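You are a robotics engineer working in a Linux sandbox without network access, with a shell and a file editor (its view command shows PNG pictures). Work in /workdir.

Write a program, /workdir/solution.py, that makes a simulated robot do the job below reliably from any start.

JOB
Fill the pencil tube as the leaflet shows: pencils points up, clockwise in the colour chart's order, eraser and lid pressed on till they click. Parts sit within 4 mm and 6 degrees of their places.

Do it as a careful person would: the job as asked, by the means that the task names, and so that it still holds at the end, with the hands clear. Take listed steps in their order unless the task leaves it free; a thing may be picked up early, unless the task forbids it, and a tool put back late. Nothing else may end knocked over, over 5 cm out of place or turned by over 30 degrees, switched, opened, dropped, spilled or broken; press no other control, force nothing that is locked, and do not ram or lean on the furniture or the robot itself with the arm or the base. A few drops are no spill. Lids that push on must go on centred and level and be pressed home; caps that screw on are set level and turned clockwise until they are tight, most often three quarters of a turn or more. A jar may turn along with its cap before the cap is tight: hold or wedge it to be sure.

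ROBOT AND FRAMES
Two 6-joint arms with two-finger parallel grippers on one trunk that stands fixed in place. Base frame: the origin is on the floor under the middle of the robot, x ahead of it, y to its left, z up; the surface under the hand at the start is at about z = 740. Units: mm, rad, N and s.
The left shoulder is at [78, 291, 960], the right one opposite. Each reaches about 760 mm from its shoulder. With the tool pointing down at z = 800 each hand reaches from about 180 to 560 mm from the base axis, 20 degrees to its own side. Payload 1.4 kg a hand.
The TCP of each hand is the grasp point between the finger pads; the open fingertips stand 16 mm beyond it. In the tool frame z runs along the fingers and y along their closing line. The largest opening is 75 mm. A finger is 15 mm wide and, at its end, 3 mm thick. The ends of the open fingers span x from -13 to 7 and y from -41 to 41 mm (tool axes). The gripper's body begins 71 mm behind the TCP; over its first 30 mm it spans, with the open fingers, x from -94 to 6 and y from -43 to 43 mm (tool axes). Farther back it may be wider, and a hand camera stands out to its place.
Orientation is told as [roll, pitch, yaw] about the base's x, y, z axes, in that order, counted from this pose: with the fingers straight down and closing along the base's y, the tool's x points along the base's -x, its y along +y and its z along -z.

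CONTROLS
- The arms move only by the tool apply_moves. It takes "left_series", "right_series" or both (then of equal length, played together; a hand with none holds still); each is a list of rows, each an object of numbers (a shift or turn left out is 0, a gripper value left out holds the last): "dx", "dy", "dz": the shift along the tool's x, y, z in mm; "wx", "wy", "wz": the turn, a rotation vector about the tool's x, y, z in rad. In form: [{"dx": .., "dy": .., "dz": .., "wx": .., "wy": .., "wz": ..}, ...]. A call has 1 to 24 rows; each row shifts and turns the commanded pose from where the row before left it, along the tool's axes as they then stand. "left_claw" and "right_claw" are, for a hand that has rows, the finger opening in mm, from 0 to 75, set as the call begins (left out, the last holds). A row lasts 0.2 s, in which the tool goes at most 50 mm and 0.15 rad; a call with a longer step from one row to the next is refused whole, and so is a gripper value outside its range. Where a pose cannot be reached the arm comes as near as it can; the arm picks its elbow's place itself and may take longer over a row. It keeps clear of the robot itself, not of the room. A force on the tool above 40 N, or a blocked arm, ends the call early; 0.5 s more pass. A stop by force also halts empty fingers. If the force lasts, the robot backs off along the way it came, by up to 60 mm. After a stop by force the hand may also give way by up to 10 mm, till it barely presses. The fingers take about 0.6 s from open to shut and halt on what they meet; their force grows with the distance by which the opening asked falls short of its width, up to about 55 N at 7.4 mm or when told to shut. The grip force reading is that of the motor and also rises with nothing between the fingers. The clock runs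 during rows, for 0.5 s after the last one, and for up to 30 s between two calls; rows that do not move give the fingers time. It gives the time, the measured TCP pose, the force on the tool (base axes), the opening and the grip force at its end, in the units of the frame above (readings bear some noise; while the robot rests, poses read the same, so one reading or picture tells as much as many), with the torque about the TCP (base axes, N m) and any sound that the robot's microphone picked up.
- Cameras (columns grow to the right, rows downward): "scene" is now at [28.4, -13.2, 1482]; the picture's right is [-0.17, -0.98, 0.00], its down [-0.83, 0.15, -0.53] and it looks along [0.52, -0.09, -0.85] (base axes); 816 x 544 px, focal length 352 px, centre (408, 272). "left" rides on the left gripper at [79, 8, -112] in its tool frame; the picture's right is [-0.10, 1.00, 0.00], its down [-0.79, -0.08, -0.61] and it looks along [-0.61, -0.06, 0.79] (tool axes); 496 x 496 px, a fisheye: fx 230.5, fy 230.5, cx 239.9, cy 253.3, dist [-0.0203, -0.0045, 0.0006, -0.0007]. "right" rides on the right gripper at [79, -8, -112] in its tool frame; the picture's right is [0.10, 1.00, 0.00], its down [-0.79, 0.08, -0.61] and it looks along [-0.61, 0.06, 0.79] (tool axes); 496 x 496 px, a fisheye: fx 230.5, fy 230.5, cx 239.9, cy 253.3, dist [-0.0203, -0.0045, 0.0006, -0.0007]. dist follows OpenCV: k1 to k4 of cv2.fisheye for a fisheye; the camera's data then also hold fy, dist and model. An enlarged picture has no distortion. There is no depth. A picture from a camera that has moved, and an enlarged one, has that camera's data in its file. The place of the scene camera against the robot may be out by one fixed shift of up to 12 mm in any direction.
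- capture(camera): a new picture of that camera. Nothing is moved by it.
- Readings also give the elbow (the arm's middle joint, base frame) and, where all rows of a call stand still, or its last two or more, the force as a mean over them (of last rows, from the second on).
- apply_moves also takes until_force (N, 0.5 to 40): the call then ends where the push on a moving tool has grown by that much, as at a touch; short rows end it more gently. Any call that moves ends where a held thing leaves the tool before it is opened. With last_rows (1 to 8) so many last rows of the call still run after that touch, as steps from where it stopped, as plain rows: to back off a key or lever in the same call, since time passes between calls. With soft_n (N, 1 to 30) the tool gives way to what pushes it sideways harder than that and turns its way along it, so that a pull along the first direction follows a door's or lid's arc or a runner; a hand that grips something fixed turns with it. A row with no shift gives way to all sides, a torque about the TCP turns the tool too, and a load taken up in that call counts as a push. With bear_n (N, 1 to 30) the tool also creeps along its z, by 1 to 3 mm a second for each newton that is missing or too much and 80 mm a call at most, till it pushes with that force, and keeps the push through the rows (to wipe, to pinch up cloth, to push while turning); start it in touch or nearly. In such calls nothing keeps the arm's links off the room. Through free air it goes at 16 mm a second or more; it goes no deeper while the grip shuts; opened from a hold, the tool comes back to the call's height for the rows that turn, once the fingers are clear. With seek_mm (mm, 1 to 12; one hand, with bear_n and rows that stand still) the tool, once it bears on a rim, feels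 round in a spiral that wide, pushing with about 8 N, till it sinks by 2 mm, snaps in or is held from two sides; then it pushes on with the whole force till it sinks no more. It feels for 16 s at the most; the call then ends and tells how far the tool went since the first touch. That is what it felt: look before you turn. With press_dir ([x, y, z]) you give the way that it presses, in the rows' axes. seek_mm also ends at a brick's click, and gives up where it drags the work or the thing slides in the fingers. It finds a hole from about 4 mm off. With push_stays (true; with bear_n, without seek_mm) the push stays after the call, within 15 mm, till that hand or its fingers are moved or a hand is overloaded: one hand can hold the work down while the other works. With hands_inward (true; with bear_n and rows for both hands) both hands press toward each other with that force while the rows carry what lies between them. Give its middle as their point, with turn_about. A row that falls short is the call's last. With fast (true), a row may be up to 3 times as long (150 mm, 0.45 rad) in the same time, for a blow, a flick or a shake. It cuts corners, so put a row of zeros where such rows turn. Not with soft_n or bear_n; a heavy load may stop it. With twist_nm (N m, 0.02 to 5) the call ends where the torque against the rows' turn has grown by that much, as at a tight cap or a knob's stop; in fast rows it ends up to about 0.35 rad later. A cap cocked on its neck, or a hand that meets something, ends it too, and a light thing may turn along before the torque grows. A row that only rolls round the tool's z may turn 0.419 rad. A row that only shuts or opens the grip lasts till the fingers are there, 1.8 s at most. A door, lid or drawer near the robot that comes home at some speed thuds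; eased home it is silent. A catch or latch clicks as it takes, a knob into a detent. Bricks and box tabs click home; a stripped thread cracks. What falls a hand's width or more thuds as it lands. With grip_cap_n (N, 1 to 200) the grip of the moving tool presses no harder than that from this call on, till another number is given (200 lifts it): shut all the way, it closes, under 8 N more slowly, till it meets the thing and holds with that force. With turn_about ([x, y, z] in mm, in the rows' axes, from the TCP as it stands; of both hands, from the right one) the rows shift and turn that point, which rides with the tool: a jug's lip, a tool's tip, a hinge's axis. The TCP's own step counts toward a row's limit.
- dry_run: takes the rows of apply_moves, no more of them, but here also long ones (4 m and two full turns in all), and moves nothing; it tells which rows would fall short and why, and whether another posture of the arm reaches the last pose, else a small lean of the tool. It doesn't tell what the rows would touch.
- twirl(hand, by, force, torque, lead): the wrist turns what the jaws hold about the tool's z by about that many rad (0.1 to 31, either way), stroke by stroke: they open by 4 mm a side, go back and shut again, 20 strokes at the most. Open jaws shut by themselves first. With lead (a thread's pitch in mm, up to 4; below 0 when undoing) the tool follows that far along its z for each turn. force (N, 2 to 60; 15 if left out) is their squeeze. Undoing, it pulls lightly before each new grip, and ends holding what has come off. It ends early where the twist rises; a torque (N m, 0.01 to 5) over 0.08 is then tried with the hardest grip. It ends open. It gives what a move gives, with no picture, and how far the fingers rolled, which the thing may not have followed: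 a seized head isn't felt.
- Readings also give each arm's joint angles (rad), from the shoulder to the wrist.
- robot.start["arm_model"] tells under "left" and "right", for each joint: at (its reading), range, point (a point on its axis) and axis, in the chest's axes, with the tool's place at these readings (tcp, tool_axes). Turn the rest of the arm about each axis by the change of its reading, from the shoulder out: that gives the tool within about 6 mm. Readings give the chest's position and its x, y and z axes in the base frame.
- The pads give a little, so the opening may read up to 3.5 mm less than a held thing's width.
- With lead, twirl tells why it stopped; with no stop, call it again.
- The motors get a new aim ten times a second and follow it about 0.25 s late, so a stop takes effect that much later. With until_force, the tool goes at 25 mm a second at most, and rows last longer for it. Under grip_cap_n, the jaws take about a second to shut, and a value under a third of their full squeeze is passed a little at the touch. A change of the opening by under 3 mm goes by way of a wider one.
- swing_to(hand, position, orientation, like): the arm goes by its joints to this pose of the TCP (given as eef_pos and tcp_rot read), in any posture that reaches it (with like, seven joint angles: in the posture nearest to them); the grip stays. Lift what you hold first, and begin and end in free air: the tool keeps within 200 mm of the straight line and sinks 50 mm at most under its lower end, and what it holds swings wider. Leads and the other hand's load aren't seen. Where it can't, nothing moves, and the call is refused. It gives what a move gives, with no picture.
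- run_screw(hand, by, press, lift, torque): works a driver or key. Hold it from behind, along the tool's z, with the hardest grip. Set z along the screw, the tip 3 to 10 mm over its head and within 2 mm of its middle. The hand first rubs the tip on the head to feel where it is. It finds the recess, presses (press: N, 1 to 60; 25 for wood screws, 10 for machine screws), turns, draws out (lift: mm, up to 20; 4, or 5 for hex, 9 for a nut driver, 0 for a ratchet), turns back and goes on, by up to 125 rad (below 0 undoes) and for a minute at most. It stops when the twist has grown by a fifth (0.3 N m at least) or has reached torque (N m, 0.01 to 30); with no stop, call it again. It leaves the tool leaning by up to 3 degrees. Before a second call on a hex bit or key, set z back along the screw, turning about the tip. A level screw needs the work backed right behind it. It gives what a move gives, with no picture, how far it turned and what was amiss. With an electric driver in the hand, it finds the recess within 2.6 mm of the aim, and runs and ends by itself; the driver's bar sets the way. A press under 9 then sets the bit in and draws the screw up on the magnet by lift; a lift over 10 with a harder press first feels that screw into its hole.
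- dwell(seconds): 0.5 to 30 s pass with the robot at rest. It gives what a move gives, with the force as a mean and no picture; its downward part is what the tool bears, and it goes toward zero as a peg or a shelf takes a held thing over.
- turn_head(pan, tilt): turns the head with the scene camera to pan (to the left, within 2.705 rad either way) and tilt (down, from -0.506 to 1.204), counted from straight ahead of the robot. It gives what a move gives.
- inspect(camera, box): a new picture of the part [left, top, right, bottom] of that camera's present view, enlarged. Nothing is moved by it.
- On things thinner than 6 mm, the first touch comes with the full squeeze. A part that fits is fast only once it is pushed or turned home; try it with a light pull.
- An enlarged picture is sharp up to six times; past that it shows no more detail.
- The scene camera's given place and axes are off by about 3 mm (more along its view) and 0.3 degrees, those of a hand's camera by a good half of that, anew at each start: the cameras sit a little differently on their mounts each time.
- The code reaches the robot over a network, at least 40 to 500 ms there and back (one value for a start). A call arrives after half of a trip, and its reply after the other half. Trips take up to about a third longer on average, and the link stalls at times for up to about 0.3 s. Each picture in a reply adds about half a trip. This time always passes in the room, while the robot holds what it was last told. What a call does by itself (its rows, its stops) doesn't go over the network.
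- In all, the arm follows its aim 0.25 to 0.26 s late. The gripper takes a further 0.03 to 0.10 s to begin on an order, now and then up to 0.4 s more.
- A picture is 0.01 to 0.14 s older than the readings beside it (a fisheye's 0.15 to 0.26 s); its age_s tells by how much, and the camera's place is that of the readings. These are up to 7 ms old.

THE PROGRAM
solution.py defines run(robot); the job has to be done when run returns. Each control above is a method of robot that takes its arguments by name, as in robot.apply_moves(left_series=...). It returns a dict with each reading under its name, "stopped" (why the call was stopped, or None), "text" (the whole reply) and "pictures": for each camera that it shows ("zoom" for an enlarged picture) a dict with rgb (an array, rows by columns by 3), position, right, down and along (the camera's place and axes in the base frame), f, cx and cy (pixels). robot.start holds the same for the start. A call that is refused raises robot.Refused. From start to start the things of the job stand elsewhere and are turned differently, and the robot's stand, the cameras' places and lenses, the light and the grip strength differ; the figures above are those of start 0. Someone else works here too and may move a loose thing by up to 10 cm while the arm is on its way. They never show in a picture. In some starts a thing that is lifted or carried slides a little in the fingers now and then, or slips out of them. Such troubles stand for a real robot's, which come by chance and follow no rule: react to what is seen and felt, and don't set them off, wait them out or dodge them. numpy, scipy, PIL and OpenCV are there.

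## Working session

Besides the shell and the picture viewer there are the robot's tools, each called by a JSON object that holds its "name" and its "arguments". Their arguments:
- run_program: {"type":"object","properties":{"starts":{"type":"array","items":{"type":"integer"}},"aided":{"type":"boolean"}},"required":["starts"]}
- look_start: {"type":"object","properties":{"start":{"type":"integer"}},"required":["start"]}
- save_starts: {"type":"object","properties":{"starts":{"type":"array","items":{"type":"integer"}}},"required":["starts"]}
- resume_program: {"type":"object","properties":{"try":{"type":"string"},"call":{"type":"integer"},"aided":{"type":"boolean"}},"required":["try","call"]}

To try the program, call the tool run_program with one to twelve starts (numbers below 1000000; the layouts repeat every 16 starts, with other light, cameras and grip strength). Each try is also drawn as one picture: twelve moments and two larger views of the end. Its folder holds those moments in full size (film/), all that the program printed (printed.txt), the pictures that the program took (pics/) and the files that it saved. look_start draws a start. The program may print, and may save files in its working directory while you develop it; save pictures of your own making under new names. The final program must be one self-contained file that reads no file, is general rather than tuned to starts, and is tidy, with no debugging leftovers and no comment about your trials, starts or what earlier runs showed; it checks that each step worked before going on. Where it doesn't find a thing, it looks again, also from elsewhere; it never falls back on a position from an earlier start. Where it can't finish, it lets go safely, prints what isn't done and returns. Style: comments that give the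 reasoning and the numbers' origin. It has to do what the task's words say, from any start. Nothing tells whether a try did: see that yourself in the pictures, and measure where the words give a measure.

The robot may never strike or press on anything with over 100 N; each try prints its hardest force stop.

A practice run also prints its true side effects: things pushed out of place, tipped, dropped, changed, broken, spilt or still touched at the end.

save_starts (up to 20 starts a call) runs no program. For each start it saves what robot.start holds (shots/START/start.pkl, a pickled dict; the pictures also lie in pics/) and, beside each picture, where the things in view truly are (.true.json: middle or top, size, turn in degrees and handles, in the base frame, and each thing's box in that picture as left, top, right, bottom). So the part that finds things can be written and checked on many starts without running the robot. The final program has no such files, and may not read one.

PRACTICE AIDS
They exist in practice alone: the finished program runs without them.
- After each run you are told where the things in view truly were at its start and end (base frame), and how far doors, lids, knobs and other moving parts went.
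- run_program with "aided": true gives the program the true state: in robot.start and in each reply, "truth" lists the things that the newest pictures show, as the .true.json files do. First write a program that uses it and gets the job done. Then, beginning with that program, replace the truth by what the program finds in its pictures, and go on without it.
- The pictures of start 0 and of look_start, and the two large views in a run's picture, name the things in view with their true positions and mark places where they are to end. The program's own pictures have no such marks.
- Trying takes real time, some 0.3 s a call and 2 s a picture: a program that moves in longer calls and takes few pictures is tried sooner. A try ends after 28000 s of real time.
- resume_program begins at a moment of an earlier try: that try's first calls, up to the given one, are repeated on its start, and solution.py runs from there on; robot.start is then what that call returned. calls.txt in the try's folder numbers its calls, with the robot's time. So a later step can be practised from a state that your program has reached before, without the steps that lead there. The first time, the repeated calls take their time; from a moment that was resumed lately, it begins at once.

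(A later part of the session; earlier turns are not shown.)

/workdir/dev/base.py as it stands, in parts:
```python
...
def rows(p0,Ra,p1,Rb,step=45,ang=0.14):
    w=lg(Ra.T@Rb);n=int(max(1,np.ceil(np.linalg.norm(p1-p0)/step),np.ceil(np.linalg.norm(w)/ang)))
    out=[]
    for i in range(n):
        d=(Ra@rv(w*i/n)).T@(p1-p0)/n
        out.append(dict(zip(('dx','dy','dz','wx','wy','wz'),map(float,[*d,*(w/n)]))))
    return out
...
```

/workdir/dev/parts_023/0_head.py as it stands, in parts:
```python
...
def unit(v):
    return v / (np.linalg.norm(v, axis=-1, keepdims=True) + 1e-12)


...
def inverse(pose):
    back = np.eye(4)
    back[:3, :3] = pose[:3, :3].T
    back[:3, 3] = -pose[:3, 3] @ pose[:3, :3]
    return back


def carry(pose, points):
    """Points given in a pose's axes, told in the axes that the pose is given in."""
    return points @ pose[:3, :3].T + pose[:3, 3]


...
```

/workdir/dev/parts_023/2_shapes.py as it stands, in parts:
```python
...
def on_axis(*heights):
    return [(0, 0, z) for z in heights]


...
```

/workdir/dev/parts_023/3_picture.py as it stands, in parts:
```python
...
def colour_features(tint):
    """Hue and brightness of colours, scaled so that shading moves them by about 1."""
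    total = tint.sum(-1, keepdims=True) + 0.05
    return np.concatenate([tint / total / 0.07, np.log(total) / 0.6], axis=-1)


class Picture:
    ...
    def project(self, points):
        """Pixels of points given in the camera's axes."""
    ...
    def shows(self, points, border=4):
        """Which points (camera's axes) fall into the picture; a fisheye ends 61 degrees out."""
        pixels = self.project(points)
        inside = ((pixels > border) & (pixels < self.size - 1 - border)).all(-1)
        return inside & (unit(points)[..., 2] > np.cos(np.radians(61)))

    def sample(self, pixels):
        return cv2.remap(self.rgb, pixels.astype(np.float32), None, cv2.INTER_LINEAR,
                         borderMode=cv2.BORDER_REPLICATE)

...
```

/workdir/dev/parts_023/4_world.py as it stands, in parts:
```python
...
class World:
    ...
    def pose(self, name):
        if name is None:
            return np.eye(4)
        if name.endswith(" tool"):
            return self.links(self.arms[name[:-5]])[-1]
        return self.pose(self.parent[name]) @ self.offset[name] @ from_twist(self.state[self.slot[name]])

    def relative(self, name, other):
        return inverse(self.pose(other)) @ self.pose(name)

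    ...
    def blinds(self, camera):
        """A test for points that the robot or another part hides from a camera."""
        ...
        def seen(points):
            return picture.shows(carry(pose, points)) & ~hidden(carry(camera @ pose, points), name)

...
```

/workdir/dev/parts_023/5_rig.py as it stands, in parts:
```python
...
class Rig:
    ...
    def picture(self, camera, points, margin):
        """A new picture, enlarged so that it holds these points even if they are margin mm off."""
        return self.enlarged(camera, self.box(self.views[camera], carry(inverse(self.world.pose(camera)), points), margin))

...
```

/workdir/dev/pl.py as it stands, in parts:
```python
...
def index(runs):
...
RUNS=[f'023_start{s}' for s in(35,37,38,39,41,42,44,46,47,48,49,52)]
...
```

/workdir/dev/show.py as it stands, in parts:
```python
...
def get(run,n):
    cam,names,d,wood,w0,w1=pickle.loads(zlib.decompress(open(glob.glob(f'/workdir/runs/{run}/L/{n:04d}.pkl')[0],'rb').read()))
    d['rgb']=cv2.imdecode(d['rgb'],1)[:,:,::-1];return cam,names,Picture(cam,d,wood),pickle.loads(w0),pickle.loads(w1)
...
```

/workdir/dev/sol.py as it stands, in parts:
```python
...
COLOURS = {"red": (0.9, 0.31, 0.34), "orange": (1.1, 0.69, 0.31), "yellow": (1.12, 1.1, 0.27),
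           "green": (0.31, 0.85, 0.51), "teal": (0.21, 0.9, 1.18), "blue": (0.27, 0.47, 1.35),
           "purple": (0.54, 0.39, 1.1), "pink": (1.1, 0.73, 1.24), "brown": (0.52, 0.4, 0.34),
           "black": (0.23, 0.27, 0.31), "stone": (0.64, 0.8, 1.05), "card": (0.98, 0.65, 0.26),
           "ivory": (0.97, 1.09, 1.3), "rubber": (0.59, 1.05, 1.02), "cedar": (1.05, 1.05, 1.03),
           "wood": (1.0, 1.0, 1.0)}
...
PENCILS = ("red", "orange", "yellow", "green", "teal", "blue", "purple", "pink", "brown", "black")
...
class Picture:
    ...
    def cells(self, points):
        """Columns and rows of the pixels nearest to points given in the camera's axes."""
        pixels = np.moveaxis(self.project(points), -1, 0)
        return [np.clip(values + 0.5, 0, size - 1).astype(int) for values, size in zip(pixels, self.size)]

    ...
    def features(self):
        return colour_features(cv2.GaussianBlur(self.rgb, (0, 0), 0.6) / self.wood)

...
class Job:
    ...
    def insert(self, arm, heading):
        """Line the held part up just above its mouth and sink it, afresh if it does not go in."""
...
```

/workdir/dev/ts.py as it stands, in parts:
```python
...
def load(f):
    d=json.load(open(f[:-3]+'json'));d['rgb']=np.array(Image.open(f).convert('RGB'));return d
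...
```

```bash
cd /workdir/dev; cat show.py; seg(){ awk -v a=$2 -v b=$3 '$1+0>=a && $1+0<=b' $1/log.txt | cut -c1-165; }; grep -n "== fit" /workdir/runs/023_start35/log.txt | head -8; awk '/== fit teal/{f=1} /== fit blue/{f=0} f' /workdir/runs/023_start35/log.txt | cut -c1-150
```

```text
from t1 import *
import sys,zlib,glob
def get(run,n):
    cam,names,d,wood,w0,w1=pickle.loads(zlib.decompress(open(glob.glob(f'/workdir/runs/{run}/L/{n:04d}.pkl')[0],'rb').read()))
    d['rgb']=cv2.imdecode(d['rgb'],1)[:,:,::-1];return cam,names,Picture(cam,d,wood),pickle.loads(w0),pickle.loads(w1)
if __name__=='__main__':
    ims=[];L=[]
    for a in sys.argv[1:]:
        if '_' in a: run=a.replace('_','_start');continue
        n=int(a.rstrip('r'));cam,names,pic,w0,w=get(run,n);im=draw(w,pic,[x for x in names if w.knows(x)],scale=2,robot=a[-1]=='r');L.append(f'{run} {n}')
        ims.append(im[:,(im.shape[1]-im.shape[0])//2:][:,:im.shape[0]])
    mont(ims,'/workdir/v/a.jpg',3 if len(ims)!=4 else 2,500 if len(ims)>4 else 600,L)
18:29 == fit tube
33:42 == fit tube
80:95 == fit insert
139:150 == fit eraser
182:189 == fit red
261:263 == fit orange
328:326 == fit yellow
405:398 == fit green
468 == fit teal
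469 LOOK scene f2309 teal:q0.86/80 d0.0  T[ 0 -9  0]
469 == take teal 19
471 TRAVEL left t=713.5 to [436.9 -34.6 867. ] room 0.86 w18.5 
472 LOOK left f778 teal:q0.88/80 d2.5  T[ 0 -9  0]
473  sl 6.0 10.8 0.8 -22.2 > -0.6 -0.2 -1.3 r 4 -1 -0 
474  sl 6.0 10.2 0.6 -23.5 > 0.1 2.2 -2.0 r 11 4 5 
475 LOOK left f833 teal:q0.90/80 d2.1  T[ 0 -9  0]
476  sl 2.5 12.7 0.6 -35.5 > 3.2 1.0 0.1 r -2 -6 -1 
477  sl 2.5 3.2 1.0 0.1 > 2.2 1.2 -0.3 r -3 -0 1 
478  sl 2.5 2.2 1.2 -0.3 > 1.3 -0.0 0.8 r -10 4 -2 
479 LOOK left f930 teal:q0.93/80 d1.0  T[ 0 -9  0]
480  sl 1.8 9.6 0.6 -22.9 > -0.7 2.1 -3.2 r 11 15 2 
481  sl 1.8 -0.7 2.1 -3.2 > 1.5 -1.9 -0.3 r -11 -1 -1 
482  sl 1.8 1.5 -1.9 -0.3 > 1.8 -0.9 0.9 r -6 -4 3 
483  sl 1.8 1.8 -0.9 0.9 > -0.2 0.7 -0.2 r -1 5 1 
484 LOOK left f986 teal:q0.74/78 d0.8  T[ 0 -9  0]
485 CLAW left (0, 20) w6.8 grip 28.8 F[-2.2  1.9  0.8] 
486  sl 8.0 0.0 0.0 35.0 > 0.4 -1.3 3.6 r -10 -1 -2 
486 == hand_over
487 TRAVEL left t=735.5 to [ 467.7  -55.2 1031.4] room 1.12 w6.8 
488 LOOK scene f2072 teal:q0.94/52 d1.9 | [ 48.  122.3 244.9] lean [-416 -657] sd [4.2 1.7 1.6] T[-4 -8  1]
488 == take teal 30
489 TRAVEL right t=740.6 to [ 447.  -187.4 1128.4] room 0.77 w29.7 
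490 LOOK right f438 teal:q0.94/56 d4.4 | [ 46.7 124.7 246.4] lean [-413 -662] sd [2.2 1.4 1.4] T[-2 -9 -1]
491  sr 2.5 16.4 31.3 -19.3 > 0.1 0.4 -0.3 r -2 2 0 
492 LOOK right f433 teal:q0.94/56 d0.9 | [ 46.9 124.6 246. ] lean [-413 -662] sd [2.  1.4 1.3] T[-2 -8 -1]
493  sr 1.8 10.8 18.5 -13.5 > 0.3 1.1 -0.6 r 2 0 3 
494 LOOK right f399 teal:q0.94/55 d0.5 | [ 47.  124.5 245.8] lean [-413 -662] sd [1.9 1.4 1.3] T[-2 -8 -1]
495 CLAW right (0, 20) w6.4 grip 43.0 F[-1.4 -1.6  0.2] 
496 CLAW left (30,) w29.8 grip 0.1 F[-1.5  0.1  0.3] 
497  sl 8.0 -14.3 17.4 10.3 > -1.5 0.3 -7.3 r 7 12 -3 
498  sl 8.0 -15.8 17.7 3.0 > -0.4 1.9 -1.3 r 7 9 2 
499 TRAVEL left t=758.4 to [ 242.7  544.6 1059.3] room 0.74 w29.8 
500 == approach 0.7974889988362199
501 TRAVEL right t=763.9 to [ 516.9 -138.  1103.9] room 0.43 w6.4 
502 LOOK right f263 teal:q0.97/54 d1.6 | [ 13.2   3.5 195.9] lean [ 26 -20] sd [2.3 2.6 1.8] T[-3 -9  0]
503 LOOK scene f2309 teal:q0.96/28 d1.4 insert:q0.77/32 d0.1 tube:q0.88/116 d0.2 | [ 12.5   2.4 196.2] lean [ 25 -19] sd [1.6 0.7 1.5] T[-3 -7 -1]
504  sr 1.5 6.2 2.1 -4.2 > 2.3 0.7 4.4 r 3 -18 -13 
505  sr 1.5 2.3 0.7 4.4 > -2.0 -0.7 -1.1 r -3 4 -16 
506  sr 1.5 -2.0 -0.7 -1.1 > -1.4 1.4 -0.6 r 1 3 -17 
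507  sr 1.5 -1.4 1.4 -0.6 > -0.6 0.7 -0.5 r -2 -1 -12 
508  sr 2.5 -0.3 0.2 -19.7 > 2.2 0.4 3.0 r -1 -8 -12 
509  sr 2.5 0.3 0.3 -19.0 > 0.6 -0.4 2.2 r -1 -5 -12 
510  sr 2.5 0.5 0.1 -18.2 > 1.8 0.3 1.1 r -1 -8 -14 
511  sr 2.5 1.4 0.3 -17.7 > -0.8 0.0 -1.2 r -2 0 -13 
512  sr 2.5 0.6 0.3 -18.9 > -1.0 0.3 -3.0 r -3 5 -11 
513  sr 2.5 -1.0 0.3 -3.0 > -0.8 0.2 -1.3 r -6 3 -10 
514 LOOK right f464 teal:q1.00/10 d0.1 insert:q0.79/49 d1.4 tube:q0.82/114 d0.5 | [19.5  0.7 95.9] lean [-6 -1] sd [0.5 0.9 1. ] T[-2 -8 -1]
515  sr 1.5 -0.3 -1.2 -9.1 > 0.9 -1.7 -1.1 r -1 -6 -29 
516  sr 1.5 0.9 -1.7 -1.1 > -0.4 -0.8 -1.1 r 4 0 -38 
516 == insert 0.7974889988362199
517 LOOK right f463 teal:hid insert:q0.81/53 d0.8 tube:q0.83/116 d0.3 | [19.3  0.8 87.8] lean [3 2] sd [0.9 1.5 1. ] T[-2 -9 -1]
518 LOOK scene f2300 teal:q0.95/21 d0.6 insert:q0.81/32 d0.1 tube:q0.89/116 d0.2 | [18.6  0.7 87.8] lean [7 3] sd [0.5 0.5 0.9] T[-2 -9 -1]
519  sr 0.6 0.4 -0.5 -5.5 > -0.4 -0.9 -0.1 r -1 3 -11 
520  sr 0.6 -0.4 -0.9 -0.1 > -0.1 -0.7 0.8 r -3 -1 2 
521  sr 0.6 -0.1 -0.7 0.8 > -0.4 0.3 1.1 r -0 -2 3 
521 == sink 0.7974889988362199
522  sr 0.6 -0.5 0.3 -4.0 > -1.4 1.0 -3.1 r 6 4 -5 F -1 0 3 push 0 z 80.3 
523  sr 0.6 -1.4 1.0 -2.0 > -1.6 1.0 -0.9 r 4 1 -2 F -3 -0 2 push 2 z 79.1 
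524  sr 0.6 -1.6 1.0 -2.0 > -1.7 1.0 -1.8 r 4 1 0 F -4 -1 2 push 2 z 79.0 
525 LOOK right f469 teal:hid insert:q0.83/57 d0.9 tube:q0.83/115 d0.6 | [19.  -2.5 79.5] lean [-1  3] sd [1.3 2.2 1.2] T[-2 -8 -1]
527  sr 2.0 -2.3 1.6 4.7 > 1.6 1.0 4.0 r -4 -6 8 
528  sr 2.0 1.6 1.0 4.0 > 0.2 1.4 0.1 r -2 7 -3 
529 LOOK right f451 teal:hid insert:q0.86/53 d1.3 tube:q0.83/116 d0.4 | [17.  -0.4 84. ] lean [-3  1] sd [1.5 2.5 1.3] T[-2 -8 -1]
530 LOOK scene f2309 teal:q0.95/22 d0.1 insert:q0.91/33 d0.1 tube:q0.91/116 d0.1 | [16.9 -0.4 83.8] lean [-1  3] sd [0.6 0.5 1.3] T[-1 -9 -1]
531  sr 0.6 1.0 1.4 -1.5 > 1.2 0.0 1.3 r -1 -3 0 
532  sr 0.6 1.2 0.0 1.3 > 0.0 -0.7 1.0 r -3 0 1 
533  sr 0.6 0.0 -0.7 1.0 > -0.4 -0.5 0.8 r -3 1 3 
534  sr 0.6 -0.4 -0.5 0.8 > -0.2 0.4 0.6 r -3 -3 18 
534 == sink 0.7974889988362199
535  sr 0.6 -0.2 0.4 -4.0 > 0.0 -0.2 -3.1 r -4 -4 7 F -2 0 1 push 0 z 80.8 
536  sr 0.6 0.1 -0.2 -2.0 > 1.0 1.1 4.8 r 4 -13 2 F -2 -0 1 push 2 z 74.0 
537  sr 0.6 0.8 1.1 -9.0 > 0.5 -0.1 0.1 r -0 -3 -1 F 6 1 1 push 0 z 65.0 
538  sr 0.6 0.4 -0.1 -9.0 > -0.3 0.3 0.5 r -3 4 1 F 6 0 1 push 0 z 55.5 
539 LOOK right f544 teal:hid insert:q0.84/55 d0.6 tube:q0.84/112 d0.4 | [18.4 -0.1 55.3] lean [-2 -1] sd [1.4 2.2 1.5] T[-2 -8 -1]
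540  sr 0.6 0.1 0.3 -5.4 > 0.3 -0.0 -0.6 r 4 -0 -21 F -3 1 0 push 0 z 50.5 
541  sr 0.6 0.3 -0.0 -3.0 > 0.2 -0.1 -1.1 r 4 -2 -22 F -2 -0 1 push 0 z 48.6 
542  sr 0.6 0.2 -0.1 -3.0 > 0.3 -0.0 -2.2 r 5 -4 -23 F -2 -1 2 push 0 z 47.8 
543  sr 0.6 0.2 -0.0 -2.0 > 1.3 0.5 3.8 r 7 -16 -22 F -1 -1 2 push 2 z 41.9 
543 == release
545 CLAW right (19,) w19.5 grip 0.0 F[-1.6 -0.6 -0.2] 
546  sr 8.0 -8.6 -9.6 21.1 > -1.4 0.0 -4.4 r -7 21 9 
547  sr 8.0 -10.0 -9.6 16.7 > 0.5 0.1 3.6 r 3 -10 1 
548 LOOK right f293 teal:q0.91/34 d2.9 insert:q0.82/56 d2.0 | [18.5  0.2  2.2] lean [-1  1] sd [0.6 0.7 1.3] T[-2 -9 -1]
549 TRAVEL right t=815.1 to [ 251.4 -537.  1055.4] room 0.74 w19.5 
551 LOOK scene f2300 teal:q0.90/22 d0.5 insert:q0.88/36 d0.4 | [18.3  0.1  2.4] lean [-5  2] sd [0.6 0.6 0.7] T[-2 -8 -1]
```

```bash
cd /workdir/dev; cat > strip.py <<'EOF'
from pl import *
def strip(pic,T,zs=np.arange(-36,56,0.5),us=np.arange(-10,10.1,0.5)):
    c=carry(T,np.array(on_axis(*zs),float));a=unit(np.cross(T[:3,2],c))
    return pic.sample(pic.project(c[:,None]+us[None,:,None]*a[:,None])),c
if __name__=='__main__':
    I=index(RUNS);rows=[]
    sel=sys.argv[1];cols=sys.argv[2].split(',')
    for name in cols:
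        row=[];last=None
        for i in I:
            if i['name']!=name or i['ph']!='approach': continue
            first=(i['run'],i['k'])!=last;
            if sel=='hand':
                last=(i['run'],i['k'])
                if not first: continue
            if sel=='scene' and i['cam']!='scene': continue
            cam,names,pic,w0,w=get(i['run'],i['n']);s,c=strip(pic,w.relative(name,cam))
            s=np.clip(s/pic.wood.mean()*150,0,255).astype(np.uint8)[::-1].copy();s[111,:4]=s[111,-4:]=(255,255,0)
            s=cv2.resize(s,None,fx=1.6,fy=1.6);cv2.putText(s,i['run'][-2:],(2,14),0,0.45,(255,255,255),1);row.append(s)
        rows.append(np.hstack((row+[0*row[0]]*20)[:15]))
    cv2.imwrite('/workdir/v/a.jpg',np.vstack(rows)[:,:,::-1])
EOF
export OMP_NUM_THREADS=1; python strip.py hand orange,pink,brown,black
```

```text
(no output)
```

View /workdir/v/a.jpg

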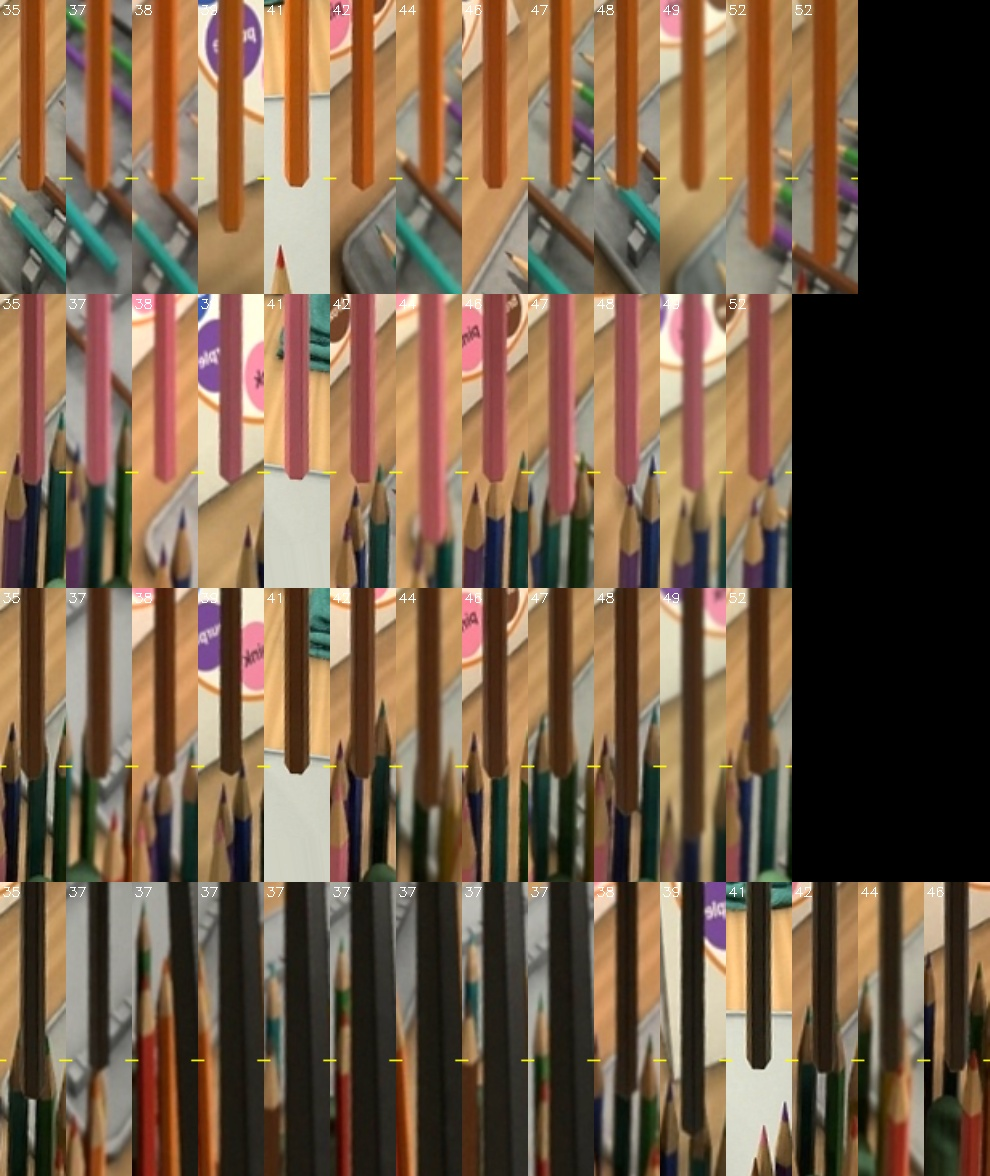

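```bash
cd /workdir/dev; export OMP_NUM_THREADS=1; python strip.py scene orange,yellow,brown,black
```

```text
(no output)
```

View /workdir/v/a.jpg

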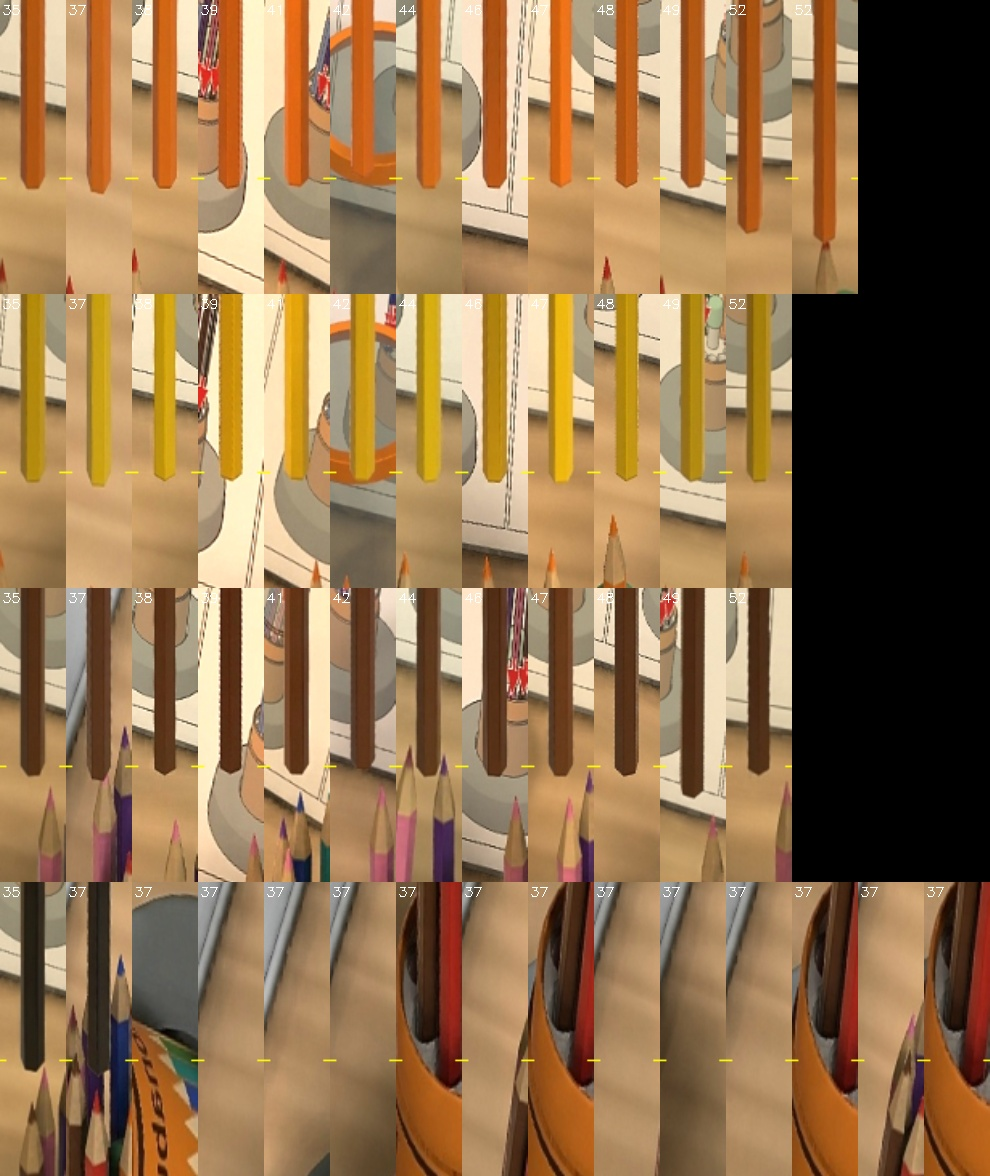

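```bash
cd /workdir/dev; export OMP_NUM_THREADS=1; cat > es.py <<'EOF'
from pl import *
def pencil_end(picture,pose,seen,tau=0.9,dbg=False):
    heights=np.arange(-40,60,0.5);eye=inverse(pose)[:3,3]
    rows=heights[:,None,None]*Z+np.array([-2,0,2,-6.5,6.5])[:,None]*unit(np.cross(Z,eye))
    colours=colour_features(picture.sample(picture.project(carry(pose,rows)))/picture.wood)
    visible=seen(rows[:,:3].reshape(-1,3)).reshape(-1,3).all(1)
    body=visible&(heights>10)
    if body.sum()<20: return None
    own=np.median(colours[body,:3],axis=0)
    gaps=np.linalg.norm(colours[:,:3]-own,axis=-1)
    side=np.linalg.norm(colours[:,3:]-own.mean(0),axis=-1).max(1)
    g=np.median(gaps,axis=1)
    same=np.clip(2*(tau-g)/tau,-1,1)
    same=np.where((same>0)&(side<tau),0,same)*visible
    c=np.cumsum(same)*0.5;ok=heights[c<c.min()+0.5]
    steep=abs(eye[2])/np.hypot(*eye[:2]);ze=min(0.9-3.7*steep,-2.8*steep)
    if dbg: return heights-ze,g,visible
    return ok[0]-ze,ok[-1]-ze
def seer(w,pic,name,T):
    hid=w.blinds(pic.camera);C=w.pose(pic.camera)
    return lambda p: pic.shows(carry(T,p))&~hid(carry(C@T,p),name)
if __name__=='__main__':
    I=index(RUNS);out=[]
    for i in I:
        if i['hid'] or i['ph'] not in('approach','insert','sink','hand_over','take'): continue
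        cam,names,pic,w0,w=get(i['run'],i['n']);name=i['name']
        if not (w.parent[name] or '').endswith('tool'): continue
        T=w.relative(name,cam);s=seer(w,pic,name,T)
        out.append({**i,'end':pencil_end(pic,T,s),'dbg':pencil_end(pic,T,s,dbg=True)})
    pickle.dump(out,open('/tmp/es.pkl','wb'))
EOF
time python es.py; cat > /tmp/a.py <<'EOF'
import pickle,numpy as np
np.set_printoptions(precision=2,suppress=True,linewidth=200)
O=pickle.load(open('/tmp/es.pkl','rb'))
for ph in('hand_over','take','approach','insert','sink'):
  for sc in(0,1):
    A=[o for o in O if o['ph']==ph and (o['cam']=='scene')==sc and o['q']>0.5]
    if not A: continue
    E=np.array([o['end'] for o in A if o['end']]).reshape(-1,2);sh=E[E[:,1]-E[:,0]<3].mean(1)
    off=np.maximum(E[:,0],0)+np.minimum(E[:,1],0)
    print(ph,'scene' if sc else 'hand',len(A),'scan',len(E),'sharp',len(sh),'pct',np.percentile(sh,[5,25,50,75,95]) if len(sh) else '','short',(off<-3).sum(),'long',(off>3).sum())
for name in "red orange yellow green teal blue purple pink brown black".split():
  s=name.ljust(7)
  for sc in(0,1):
    ins=[];out=[]
    for o in O:
        if o['name']==name and (o['cam']=='scene')==sc and o['ph'] in('approach','insert') and o['end'] and o['end'][1]-o['end'][0]<3 and o['q']>.5:
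            h,g,v=o['dbg'];e=o['end'][0];a=g[v&(h>e+4)&(h<e+20)];b=g[v&(h<e-3)&(h>e-10)]
            if len(a): ins.append(np.median(a))
            if len(b): out.append(np.median(b))
    s+=f' | in {np.percentile(ins,[50,90,100])} out {np.percentile(out,[0,10,50])}'
  print(s)
EOF
python /tmp/a.py
```

```text
hand_over scene 120 scan 0 sharp 0 pct  short 0 long 0
take hand 398 scan 3 sharp 3 pct [-0.25  0.02  0.36  0.56  0.71] short 0 long 0
approach hand 237 scan 230 sharp 196 pct [-36.01   0.21   1.3    1.91   3.62] short 48 long 16
approach scene 128 scan 128 sharp 127 pct [-0.91  0.71  1.19  1.45  2.16] short 6 long 2
insert hand 90 scan 80 sharp 52 pct [-0.29  0.41  0.92  1.59  2.45] short 3 long 4
insert scene 122 scan 82 sharp 64 pct [ 0.27  0.94  1.63  2.72 29.43] short 0 long 17
sink hand 109 scan 106 sharp 36 pct [ 2.14  6.93 25.43 29.61 37.66] short 0 long 46
sink scene 22 scan 13 sharp 5 pct [ 2.69  6.84 10.33 26.72 44.74] short 0 long 5
red     | in [0.27 0.4  0.43] out [4.07 4.66 5.39] | in [0.2  0.35 0.52] out [1.02 4.54 5.24]
orange  | in [0.25 0.38 0.5 ] out [3.45 4.21 5.5 ] | in [0.16 0.26 0.68] out [1.18 3.61 4.24]
yellow  | in [0.24 0.4  0.53] out [3.25 3.67 4.96] | in [0.19 0.25 0.28] out [3.52 4.27 5.1 ]
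green   | in [0.26 0.38 0.42] out [2.85 3.3  3.58] | in [0.19 0.32 0.37] out [3.2  3.31 3.51]
teal    | in [0.18 0.25 0.42] out [2.14 2.39 3.05] | in [0.14 0.19 0.21] out [2.87 2.96 4.28]
blue    | in [0.2  0.62 0.65] out [2.95 3.25 4.19] | in [0.12 0.34 0.96] out [3.99 4.04 4.42]
purple  | in [0.26 0.52 0.56] out [2.35 2.6  3.1 ] | in [0.11 0.28 0.39] out [1.16 2.58 2.88]
pink    | in [0.13 0.2  0.27] out [1.51 1.57 2.02] | in [0.09 0.32 0.36] out [1.51 1.66 1.77]
brown   | in [0.34 0.5  0.75] out [1.29 2.33 3.14] | in [0.26 0.37 0.66] out [1.7  2.26 2.91]
black   | in [0.38 0.53 0.61] out [1.28 1.46 2.51] | in [0.27 0.41 0.69] out [1.23 1.7  2.17]
real	0m59.756s
user	0m57.932s
sys	0m1.304s
```

```bash
cd /workdir/dev; export OMP_NUM_THREADS=1; cat > es2.py <<'EOF'
from strip import *
O=pickle.load(open('/tmp/es.pkl','rb'))
def tiles(A):
    row=[]
    for o in A:
        cam,names,pic,w0,w=get(o['run'],o['n']);s,c=strip(pic,w.relative(o['name'],cam),np.arange(-30,60,.5),np.arange(-12,12.1,.5))
        s=np.clip(s/pic.wood.mean()*150,0,255).astype(np.uint8);h,g,v=o['dbg'];ze=-40-h[0]
        s[:,-2:][~v[20:]]=(255,0,0)
        s[60,:4]=(255,255,0)
        for e in o['end']:
            k=int((e+ze+30)*2)
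            if 0<=k<180: s[k,-8:]=(0,255,255)
        s=cv2.resize(s[::-1].copy(),None,fx=1.3,fy=1.3)
        for k,t in enumerate((o['run'][-2:]+o['cam'][0]+o['ph'][0],str(o['n']),o['name'][:4])): cv2.putText(s,t,(1,12+12*k),0,0.4,(255,255,255),1)
        row.append(s)
    row+=[0*row[0]]*(-len(row)%16)
    cv2.imwrite('/workdir/v/a.jpg',np.vstack([np.hstack(row[k:k+16]) for k in range(0,len(row),16)])[:,:,::-1])
if __name__=='__main__':
    tiles([o for o in O if o['ph'] in('approach','insert') and o['q']>.5 and o['end'] and o['end'][0]>3.5]+[o for o in O if o['ph']=='sink' and o['q']>.5 and o['end'] and o['end'][0]>3.5][::4])
EOF
python es2.py
```

```text
(no output)
```

View /workdir/v/a.jpg

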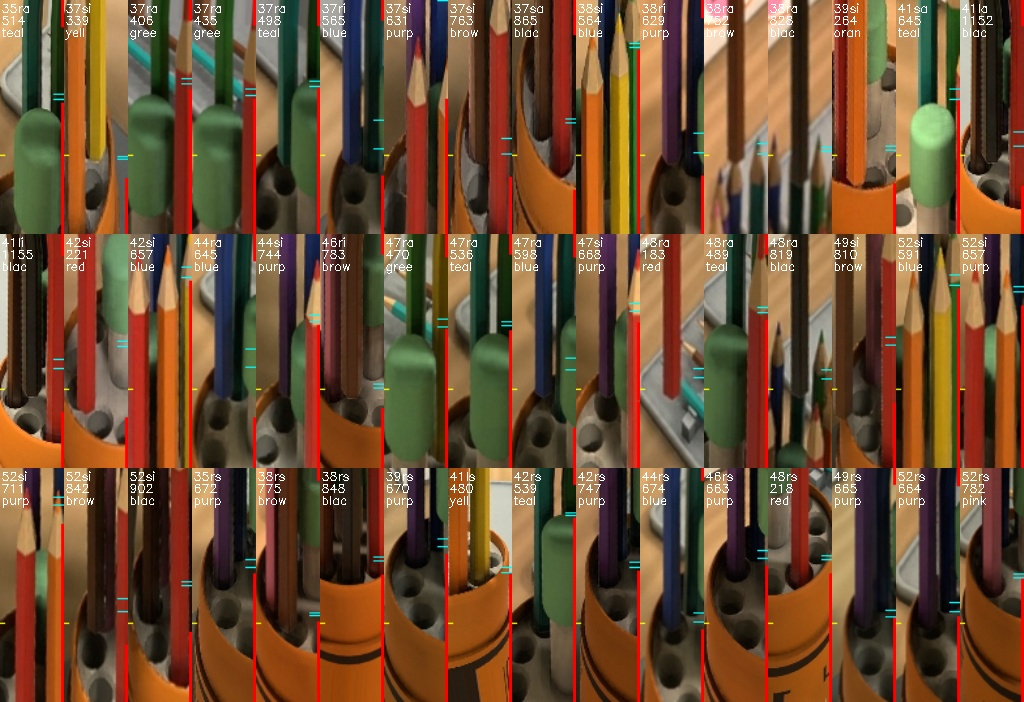

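```bash
cd /workdir/dev; export OMP_NUM_THREADS=1; cat > cc.py <<'EOF'
from es import *
I=index(RUNS);bad={(i['run'],i['k']) for i in I if i['ph'] in('approach','insert','sink','release') and np.hypot(*i['E'][:2])>4.5};out=[]
for i in I:
    if i['hid'] or i['ph'] not in('approach','insert','sink','release','hand_over','take','fit'): continue
    cam,names,pic,w0,w=get(i['run'],i['n']);name=i['name'];T=w.relative(name,cam);s=seer(w,pic,name,T)
    p=np.array(on_axis(*np.arange(3,155,3.)));ok=s(p);a=unit(np.cross(Z,inverse(T)[:3,3]));ok2=ok&s(p+2*a)&s(p-2*a)
    x,y=pic.cells(carry(T,p))
    out.append({**i,'bad':(i['run'],i['k']) in bad,'f':pic.features[y,x],'ok':ok,'ok2':ok2})
pickle.dump(out,open('/tmp/cc.pkl','wb'))
EOF
time python cc.py; cat > /tmp/b.py <<'EOF'
import sys;sys.path.insert(0,'/workdir/dev')
from sol import *
import pickle,collections
np.set_printoptions(precision=2,suppress=True,linewidth=200)
O=pickle.load(open('/tmp/cc.pkl','rb'));C=colour_features(np.float32([COLOURS[p] for p in PENCILS]))
for grp in(('fit','take','hand_over'),('approach','insert','sink'),('release',)):
 print(grp)
 for k,name in enumerate(PENCILS):
  s=name.ljust(7)
  for sc in(0,1):
    A=[o for o in O if o['name']==name and (o['cam']=='scene')==sc and o['ph'] in grp and not o['bad'] and o['q']>.5 and o['ok'].sum()>=3]
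    sh=[];wr=collections.Counter()
    for o in A:
        c=np.linalg.norm(o['f'][o['ok']][:,None]-C,axis=-1).argmin(1);sh.append((c==k).mean());wr.update(PENCILS[j] for j in c if j!=k)
    m=np.median(np.vstack([o['f'][o['ok']] for o in A]),axis=0);t=m[:3]*0.07*np.exp(m[3]*.6)
    s+=f' | {len(A):3d} share {np.percentile(sh,[0,10,50])} {t} {wr.most_common(1)[0][0] if wr else "":7s}'
  print(s)
EOF
python /tmp/b.py
```

```text
('fit', 'take', 'hand_over')
red     |  91 share [0.04 0.16 1.  ] [0.86 0.32 0.34] brown   |  22 share [0.48 0.97 1.  ] [1.1  0.38 0.41] brown  
orange  |  78 share [0.02 0.11 1.  ] [0.9  0.58 0.32] brown   |  20 share [0.7  0.98 1.  ] [1.37 0.89 0.4 ] brown  
yellow  |  86 share [0.25 0.42 1.  ] [1.   0.99 0.24] brown   |  22 share [0.97 1.   1.  ] [1.27 1.27 0.29] brown  
green   |  82 share [0.24 0.4  1.  ] [0.3  0.71 0.45] black   |  22 share [0.97 1.   1.  ] [0.38 1.04 0.64] black  
teal    |  88 share [0.29 0.39 1.  ] [0.23 0.66 0.83] black   |  25 share [0.96 0.98 1.  ] [0.27 1.13 1.5 ] pink   
blue    |  85 share [0.08 0.24 1.  ] [0.26 0.43 1.15] purple  |  24 share [1. 1. 1.] [0.3  0.56 1.58]        
purple  |  84 share [0.06 0.38 1.  ] [0.46 0.36 0.86] pink    |  24 share [1. 1. 1.] [0.66 0.49 1.41]        
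pink    |  81 share [0.69 0.86 1.  ] [1.   0.68 1.1 ] brown   |  22 share [0.96 1.   1.  ] [1.25 0.85 1.44] black  
brown   |  70 share [0.04 0.14 0.94] [0.42 0.34 0.32] black   |  19 share [0.23 0.77 1.  ] [0.64 0.49 0.44] pink   
black   |  58 share [0.83 0.92 1.  ] [0.26 0.29 0.33] brown   |  16 share [0.98 1.   1.  ] [0.29 0.34 0.42] pink   
('approach', 'insert', 'sink')
red     |  48 share [0.96 0.98 1.  ] [0.61 0.19 0.16] brown   |  24 share [1. 1. 1.] [0.85 0.27 0.25]        
orange  |  22 share [0.71 0.92 0.96] [0.69 0.4  0.12] red     |  21 share [1. 1. 1.] [1.03 0.64 0.22]        
yellow  |  15 share [0.92 0.93 0.96] [0.73 0.68 0.1 ] brown   |  22 share [1. 1. 1.] [0.95 0.92 0.14]        
green   |  15 share [0.92 0.93 0.94] [0.2  0.51 0.25] black   |  26 share [0.94 1.   1.  ] [0.26 0.7  0.37] yellow 
teal    |  30 share [0.   0.43 0.92] [0.14 0.51 0.6 ] black   |  32 share [0.72 0.8  1.  ] [0.17 0.73 0.92] brown  
blue    |  47 share [0.19 0.8  0.96] [0.15 0.26 0.7 ] purple  |  28 share [0.74 0.88 1.  ] [0.2  0.38 1.07] black  
purple  |  56 share [0.83 0.91 1.  ] [0.32 0.22 0.58] black   |  30 share [0.65 0.89 1.  ] [0.41 0.28 0.81] black  
pink    |  45 share [0.31 0.88 1.  ] [0.68 0.43 0.66] brown   |  24 share [0.6  0.65 1.  ] [0.96 0.62 0.99] brown  
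brown   |  42 share [0.07 0.42 0.97] [0.34 0.24 0.16] orange  |  21 share [0.49 0.81 1.  ] [0.44 0.31 0.22] orange 
black   |  32 share [0.06 0.55 0.84] [0.18 0.18 0.17] brown   |  16 share [0.02 0.27 1.  ] [0.23 0.23 0.23] brown  
('release',)
red     |  11 share [1. 1. 1.] [0.62 0.19 0.16]         |  11 share [0.96 0.96 0.96] [0.94 0.31 0.29] pink   
orange  |   5 share [0.   0.37 0.96] [0.51 0.27 0.1 ] red     |   9 share [0.96 0.96 0.96] [1.06 0.66 0.26] brown  
yellow  |   2 share [0.46 0.5  0.69] [0.46 0.4  0.06] orange  |  10 share [0.96 0.96 0.96] [0.95 0.93 0.19] brown  
green   |   5 share [0.29 0.54 1.  ] [0.14 0.31 0.14] black   |   3 share [0.86 0.88 0.96] [0.21 0.56 0.29] brown  
teal    |  10 share [0.   0.07 0.69] [0.08 0.28 0.3 ] black   |   5 share [0.2  0.27 0.5 ] [0.17 0.56 0.67] black  
blue    |  11 share [0.72 0.76 1.  ] [0.12 0.2  0.52] purple  |  12 share [0.57 0.61 0.82] [0.18 0.31 0.8 ] pink   
purple  |  11 share [0.96 0.96 1.  ] [0.31 0.21 0.54] black   |  12 share [0.28 0.6  0.78] [0.38 0.27 0.73] pink   
pink    |  11 share [0.5  0.81 0.92] [0.68 0.43 0.65] brown   |  10 share [0.8  0.94 1.  ] [0.69 0.45 0.71] brown  
brown   |  10 share [0.56 0.81 0.94] [0.34 0.23 0.16] orange  |  10 share [0.36 0.79 0.96] [0.45 0.33 0.26] red    
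black   |   8 share [0.32 0.36 0.6 ] [0.21 0.2  0.2 ] brown   |   8 share [0.16 0.5  0.96] [0.24 0.24 0.26] brown  
real	1m49.615s
user	1m41.885s
sys	0m7.024s
```

```bash
cd /workdir/runs/023_start37; seg(){ awk -v a=$2 -v b=$3 '$1+0>=a && $1+0<=b' $1/log.txt | cut -c1-165; }; seg . 305 372; cd /workdir/dev; python show.py 023_37 325 326 336 338 339 350
```

```text
305  sl 1.8 2.9 -0.8 0.9 > 0.2 -0.1 -0.2 r -3 7 1 
306 LOOK left f1026 yellow:q0.81/78 d0.8  T[-5 -6  0]
307 CLAW left (0, 20) w6.5 grip 45.7 F[-4.   0.6  1.6] 
308  sl 8.0 0.0 0.0 35.0 > 2.3 -0.9 2.7 r -6 -13 1 
308 == hand_over
309 TRAVEL left t=442.4 to [ 461.9  -50.6 1027.4] room 1.10 w6.5 
310 LOOK scene f1909 yellow:q0.94/52 d1.9 | [134.8 -71.9 243.8] lean [-779 -159] sd [4.5 1.5 1.5] T[-5 -5 -2]
310 == take yellow 30
311 TRAVEL right t=446.9 to [ 424.4 -218.8 1147.9] room 0.68 w30.1 
312 LOOK right f489 yellow:q0.89/57 d1.8 | [134.7 -71.6 245.2] lean [-781 -165] sd [2.6 1.2 1.3] T[-5 -5 -1]
313  sr 6.0 11.1 19.0 -12.8 > 0.6 0.6 -0.8 r 1 1 -0 
314  sr 6.0 11.7 19.5 -13.7 > 1.1 0.6 -1.0 r -2 4 1 
315 LOOK right f486 yellow:q0.90/55 d2.9 | [134.2 -72.3 246. ] lean [-780 -161] sd [2.5 1.2 1.3] T[-5 -5 -1]
316  sr 2.5 17.1 27.3 -18.7 > -0.2 0.9 -2.3 r -2 6 3 
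317 LOOK right f432 yellow:q0.96/57 d0.8 | [134.1 -72.2 246.6] lean [-780 -160] sd [2.3 1.2 1.3] T[-5 -5 -2]
318  sr 1.8 9.4 18.8 -15.2 > -0.3 -0.0 -1.4 r 2 -1 -6 
319 LOOK right f399 yellow:q0.87/56 d0.4 | [133.9 -72.2 246.6] lean [-779 -160] sd [2.3 1.2 1.3] T[-5 -5 -1]
320 CLAW right (0, 20) w6.8 grip 25.4 F[ 1.4 -1.5  3.8] 
321 CLAW left (30,) w29.2 grip 0.1 F[ 0.6 -0.5 -2.3] 
322  sl 8.0 -14.2 17.3 10.4 > -1.2 0.5 -3.0 r -1 12 -28 
323  sl 8.0 -15.4 17.8 7.4 > -1.9 0.1 -4.4 r 6 9 -7 
324 TRAVEL left t=467.8 to [ 245.7  547.8 1059.7] room 0.74 w29.2 
325 == approach 0.7931653550896549
326 TRAVEL right t=472.4 to [ 377.5 -131.4 1109.5] room 0.58 w6.8 
327 LOOK right f263 yellow:q0.91/55 d1.3 | [ 16.9   2.4 203. ] lean [  2 -10] sd [2.3 2.4 1.9] T[-6 -5  0]
328 LOOK scene f1902 yellow:q0.99/38 d1.5 insert:q0.83/58 d0.1 tube:q0.90/124 d0.5 | [ 15.4   2.8 203. ] lean [  9 -13] sd [1.5 0.7 1.7] T[-6 -4  0]
329  sr 1.5 3.0 3.1 -11.0 > 2.0 0.8 2.6 r -0 -11 10 
330  sr 1.5 2.0 0.8 2.6 > -1.3 -0.6 0.5 r -5 -1 10 
331  sr 2.5 -0.3 -0.2 -19.5 > -0.0 0.0 -0.1 r -6 -3 10 
332  sr 2.5 -0.3 -0.1 -19.6 > 0.4 -0.3 0.8 r -6 -3 11 
333  sr 2.5 -0.2 -0.2 -19.3 > 0.3 0.8 0.3 r -4 -4 12 
334  sr 2.5 -0.1 0.2 -19.1 > -0.8 0.3 -1.2 r 2 1 -7 
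335  sr 2.5 -0.9 0.5 -20.4 > -1.6 -0.7 -0.6 r -3 4 -4 
336 LOOK right f493 yellow:hid insert:q0.64/67 d3.9 tube:q0.83/114 d0.3 | [18.6  1.4 93.3] lean [0 3] sd [0.6 0.9 1. ] T[-4 -4  1]
337  sr 1.5 1.3 -0.1 -6.5 > 0.1 -0.0 -1.9 r 3 -3 -6 
337 == insert 0.7931653550896549
338 LOOK right f508 yellow:hid insert:q0.56/60 d1.6 tube:q0.82/109 d1.3 | [20.1 -1.8 89.1] lean [2 0] sd [0.9 1.5 1.1] T[-5 -5  2]
339 LOOK scene f1902 yellow:q0.91/35 d0.6 insert:q0.84/55 d0.0 tube:q0.90/118 d0.2 | [19.7 -1.5 89.4] lean [1 1] sd [0.4 0.3 0.8] T[-5 -4  1]
340  sr 0.6 -1.6 -1.0 -7.1 > 0.2 0.0 0.1 r 3 -1 -4 
340 == sink 0.7931653550896549
341  sr 0.6 0.1 0.0 -4.0 > 0.4 -0.4 -0.7 r 3 -1 -5 F 2 1 4 push 0 z 79.0 
342  sr 0.6 0.4 -0.4 -5.2 > -4.5 -2.2 -4.9 r -4 14 -5 F 2 1 4 push 0 z 78.6 
343  sr 0.6 -4.4 -2.2 -2.0 > -2.8 -1.5 -1.2 r -3 8 -7 F 1 1 3 push 2 z 77.9 
344  sr 0.6 -2.8 -1.5 -2.0 > -2.6 -1.3 -1.9 r -3 8 -7 F -0 1 3 push 2 z 77.8 
345 LOOK right f497 yellow:hid insert:q0.69/60 d0.3 tube:q0.74/114 d0.8 | [20.2 -2.4 77.7] lean [-5 10] sd [1.3 2.1 1.2] T[-5 -3  1]
346  sr 0.6 -2.5 -1.5 -2.0 > -1.8 -1.0 -0.8 r -1 8 -10 F -4 -0 5 push 5 z 76.6 
347  sr 0.6 -1.8 -1.0 -2.0 > -1.4 -1.0 -1.8 r -1 6 -11 F -2 -1 6 push 5 z 76.3 
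348 LOOK right f477 yellow:hid insert:q0.68/60 d1.0 tube:q0.88/112 d1.0 | [20.8 -2.2 76.6] lean [0 6] sd [1.8 3.  1.4] T[-5 -4  1]
349  sr 0.6 -2.4 -2.0 -2.0 > -1.5 -1.2 -1.2 r 3 2 -12 F -2 1 6 push 8 z 75.8 
350  sr 0.6 -1.5 -1.3 -2.0 > 17.7 8.8 15.7 r 38 -62 -16 F 2 1 3 push 8 z 58.0 
351  sr 0.6 16.5 8.1 -6.0 > 10.5 3.9 3.2 r 18 -33 -10 F 3 2 2 push 0 z 48.8 
352 LOOK right f574 yellow:hid insert:q0.53/76 d3.3 tube:q0.79/116 d0.6 | [10.4 13.8 46.9] lean [ 19 -26] sd [2.2 3.6 1.6] T[-2 -1  2]
353  sr 0.6 13.6 6.1 -2.0 > 13.6 5.3 5.1 r 18 -45 -4 F -2 -1 2 push 0 z 39.9 
353 == release
355 CLAW right (19,) w18.6 grip 0.1 F[0.1 0.1 1.4] 
356  sr 8.0 -8.0 -8.9 21.6 > -0.3 0.1 0.7 r -1 -5 3 
357  sr 8.0 -4.1 -4.4 11.2 > 1.5 0.3 1.9 r 1 -9 -0 
358  sr 8.0 -2.6 -4.2 13.1 > -0.2 -0.8 0.7 r -4 1 -1 
359 LOOK right f300 yellow:hid insert:q0.67/59 d3.2 | [18.6 -0.   2.8] lean [0 0] sd [0.7 0.7 6. ] T[-16  -5  -1]
360 TRAVEL right t=509.9 to [ 251.6 -537.7 1051.9] room 0.74 w18.6 
362 LOOK scene f1909 yellow:q0.59/16 d10.6 insert:q0.80/51 d1.3 | [17.8  0.4 -9.2] lean [-23  13] sd [0.7 0.6 2.9] T[-15  -3  11]
362 == fit green
363 LOOK scene f1902 green:q0.90/80 d0.0  T[-5 -5  0]
363 == take green 19
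364 TRAVEL left t=517.6 to [439.9  57.5 867. ] room 1.06 w18.5 
365 LOOK left f804 green:q0.85/80 d1.4  T[-5 -5  0]
366  sl 6.0 11.0 0.7 -22.5 > 1.5 -0.9 0.9 r -1 -5 -1 
367  sl 6.0 12.5 -0.2 -21.7 > 1.5 0.6 -1.6 r 4 6 1 
368 LOOK left f862 green:q0.80/80 d1.2  T[-5 -5  0]
369  sl 2.5 14.8 0.3 -35.4 > 2.7 -0.6 1.8 r -2 -7 3 
370  sl 2.5 2.7 -0.6 1.8 > -2.6 2.7 -3.2 r 6 9 3 
371  sl 2.5 -2.6 2.7 -3.2 > -1.0 1.2 -1.7 r -1 1 -1 
372 LOOK left f902 green:q0.84/80 d1.5  T[-5 -5  0]Traceback (most recent call last):
  File "/workdir/dev/show.py", line 10, in <module>
    n=int(a.rstrip('r'));cam,names,pic,w0,w=get(run,n);im=draw(w,pic,[x for x in names if w.knows(x)],scale=2,robot=a[-1]=='r');L.append(f'{run} {n}')
                                            ~~~^^^^^^^
  File "/workdir/dev/show.py", line 4, in get
    cam,names,d,wood,w0,w1=pickle.loads(zlib.decompress(open(glob.glob(f'/workdir/runs/{run}/L/{n:04d}.pkl')[0],'rb').read()))
                                                             ~~~~~~~~~~~~~~~~~~~~~~~~~~~~~~~~~~~~~~~~~~~~~~~^^^
IndexError: list index out of range
```

```bash
cd /workdir/dev; python show.py 023_37 336 338 339 345 348 352
```

```text
(no output)
```

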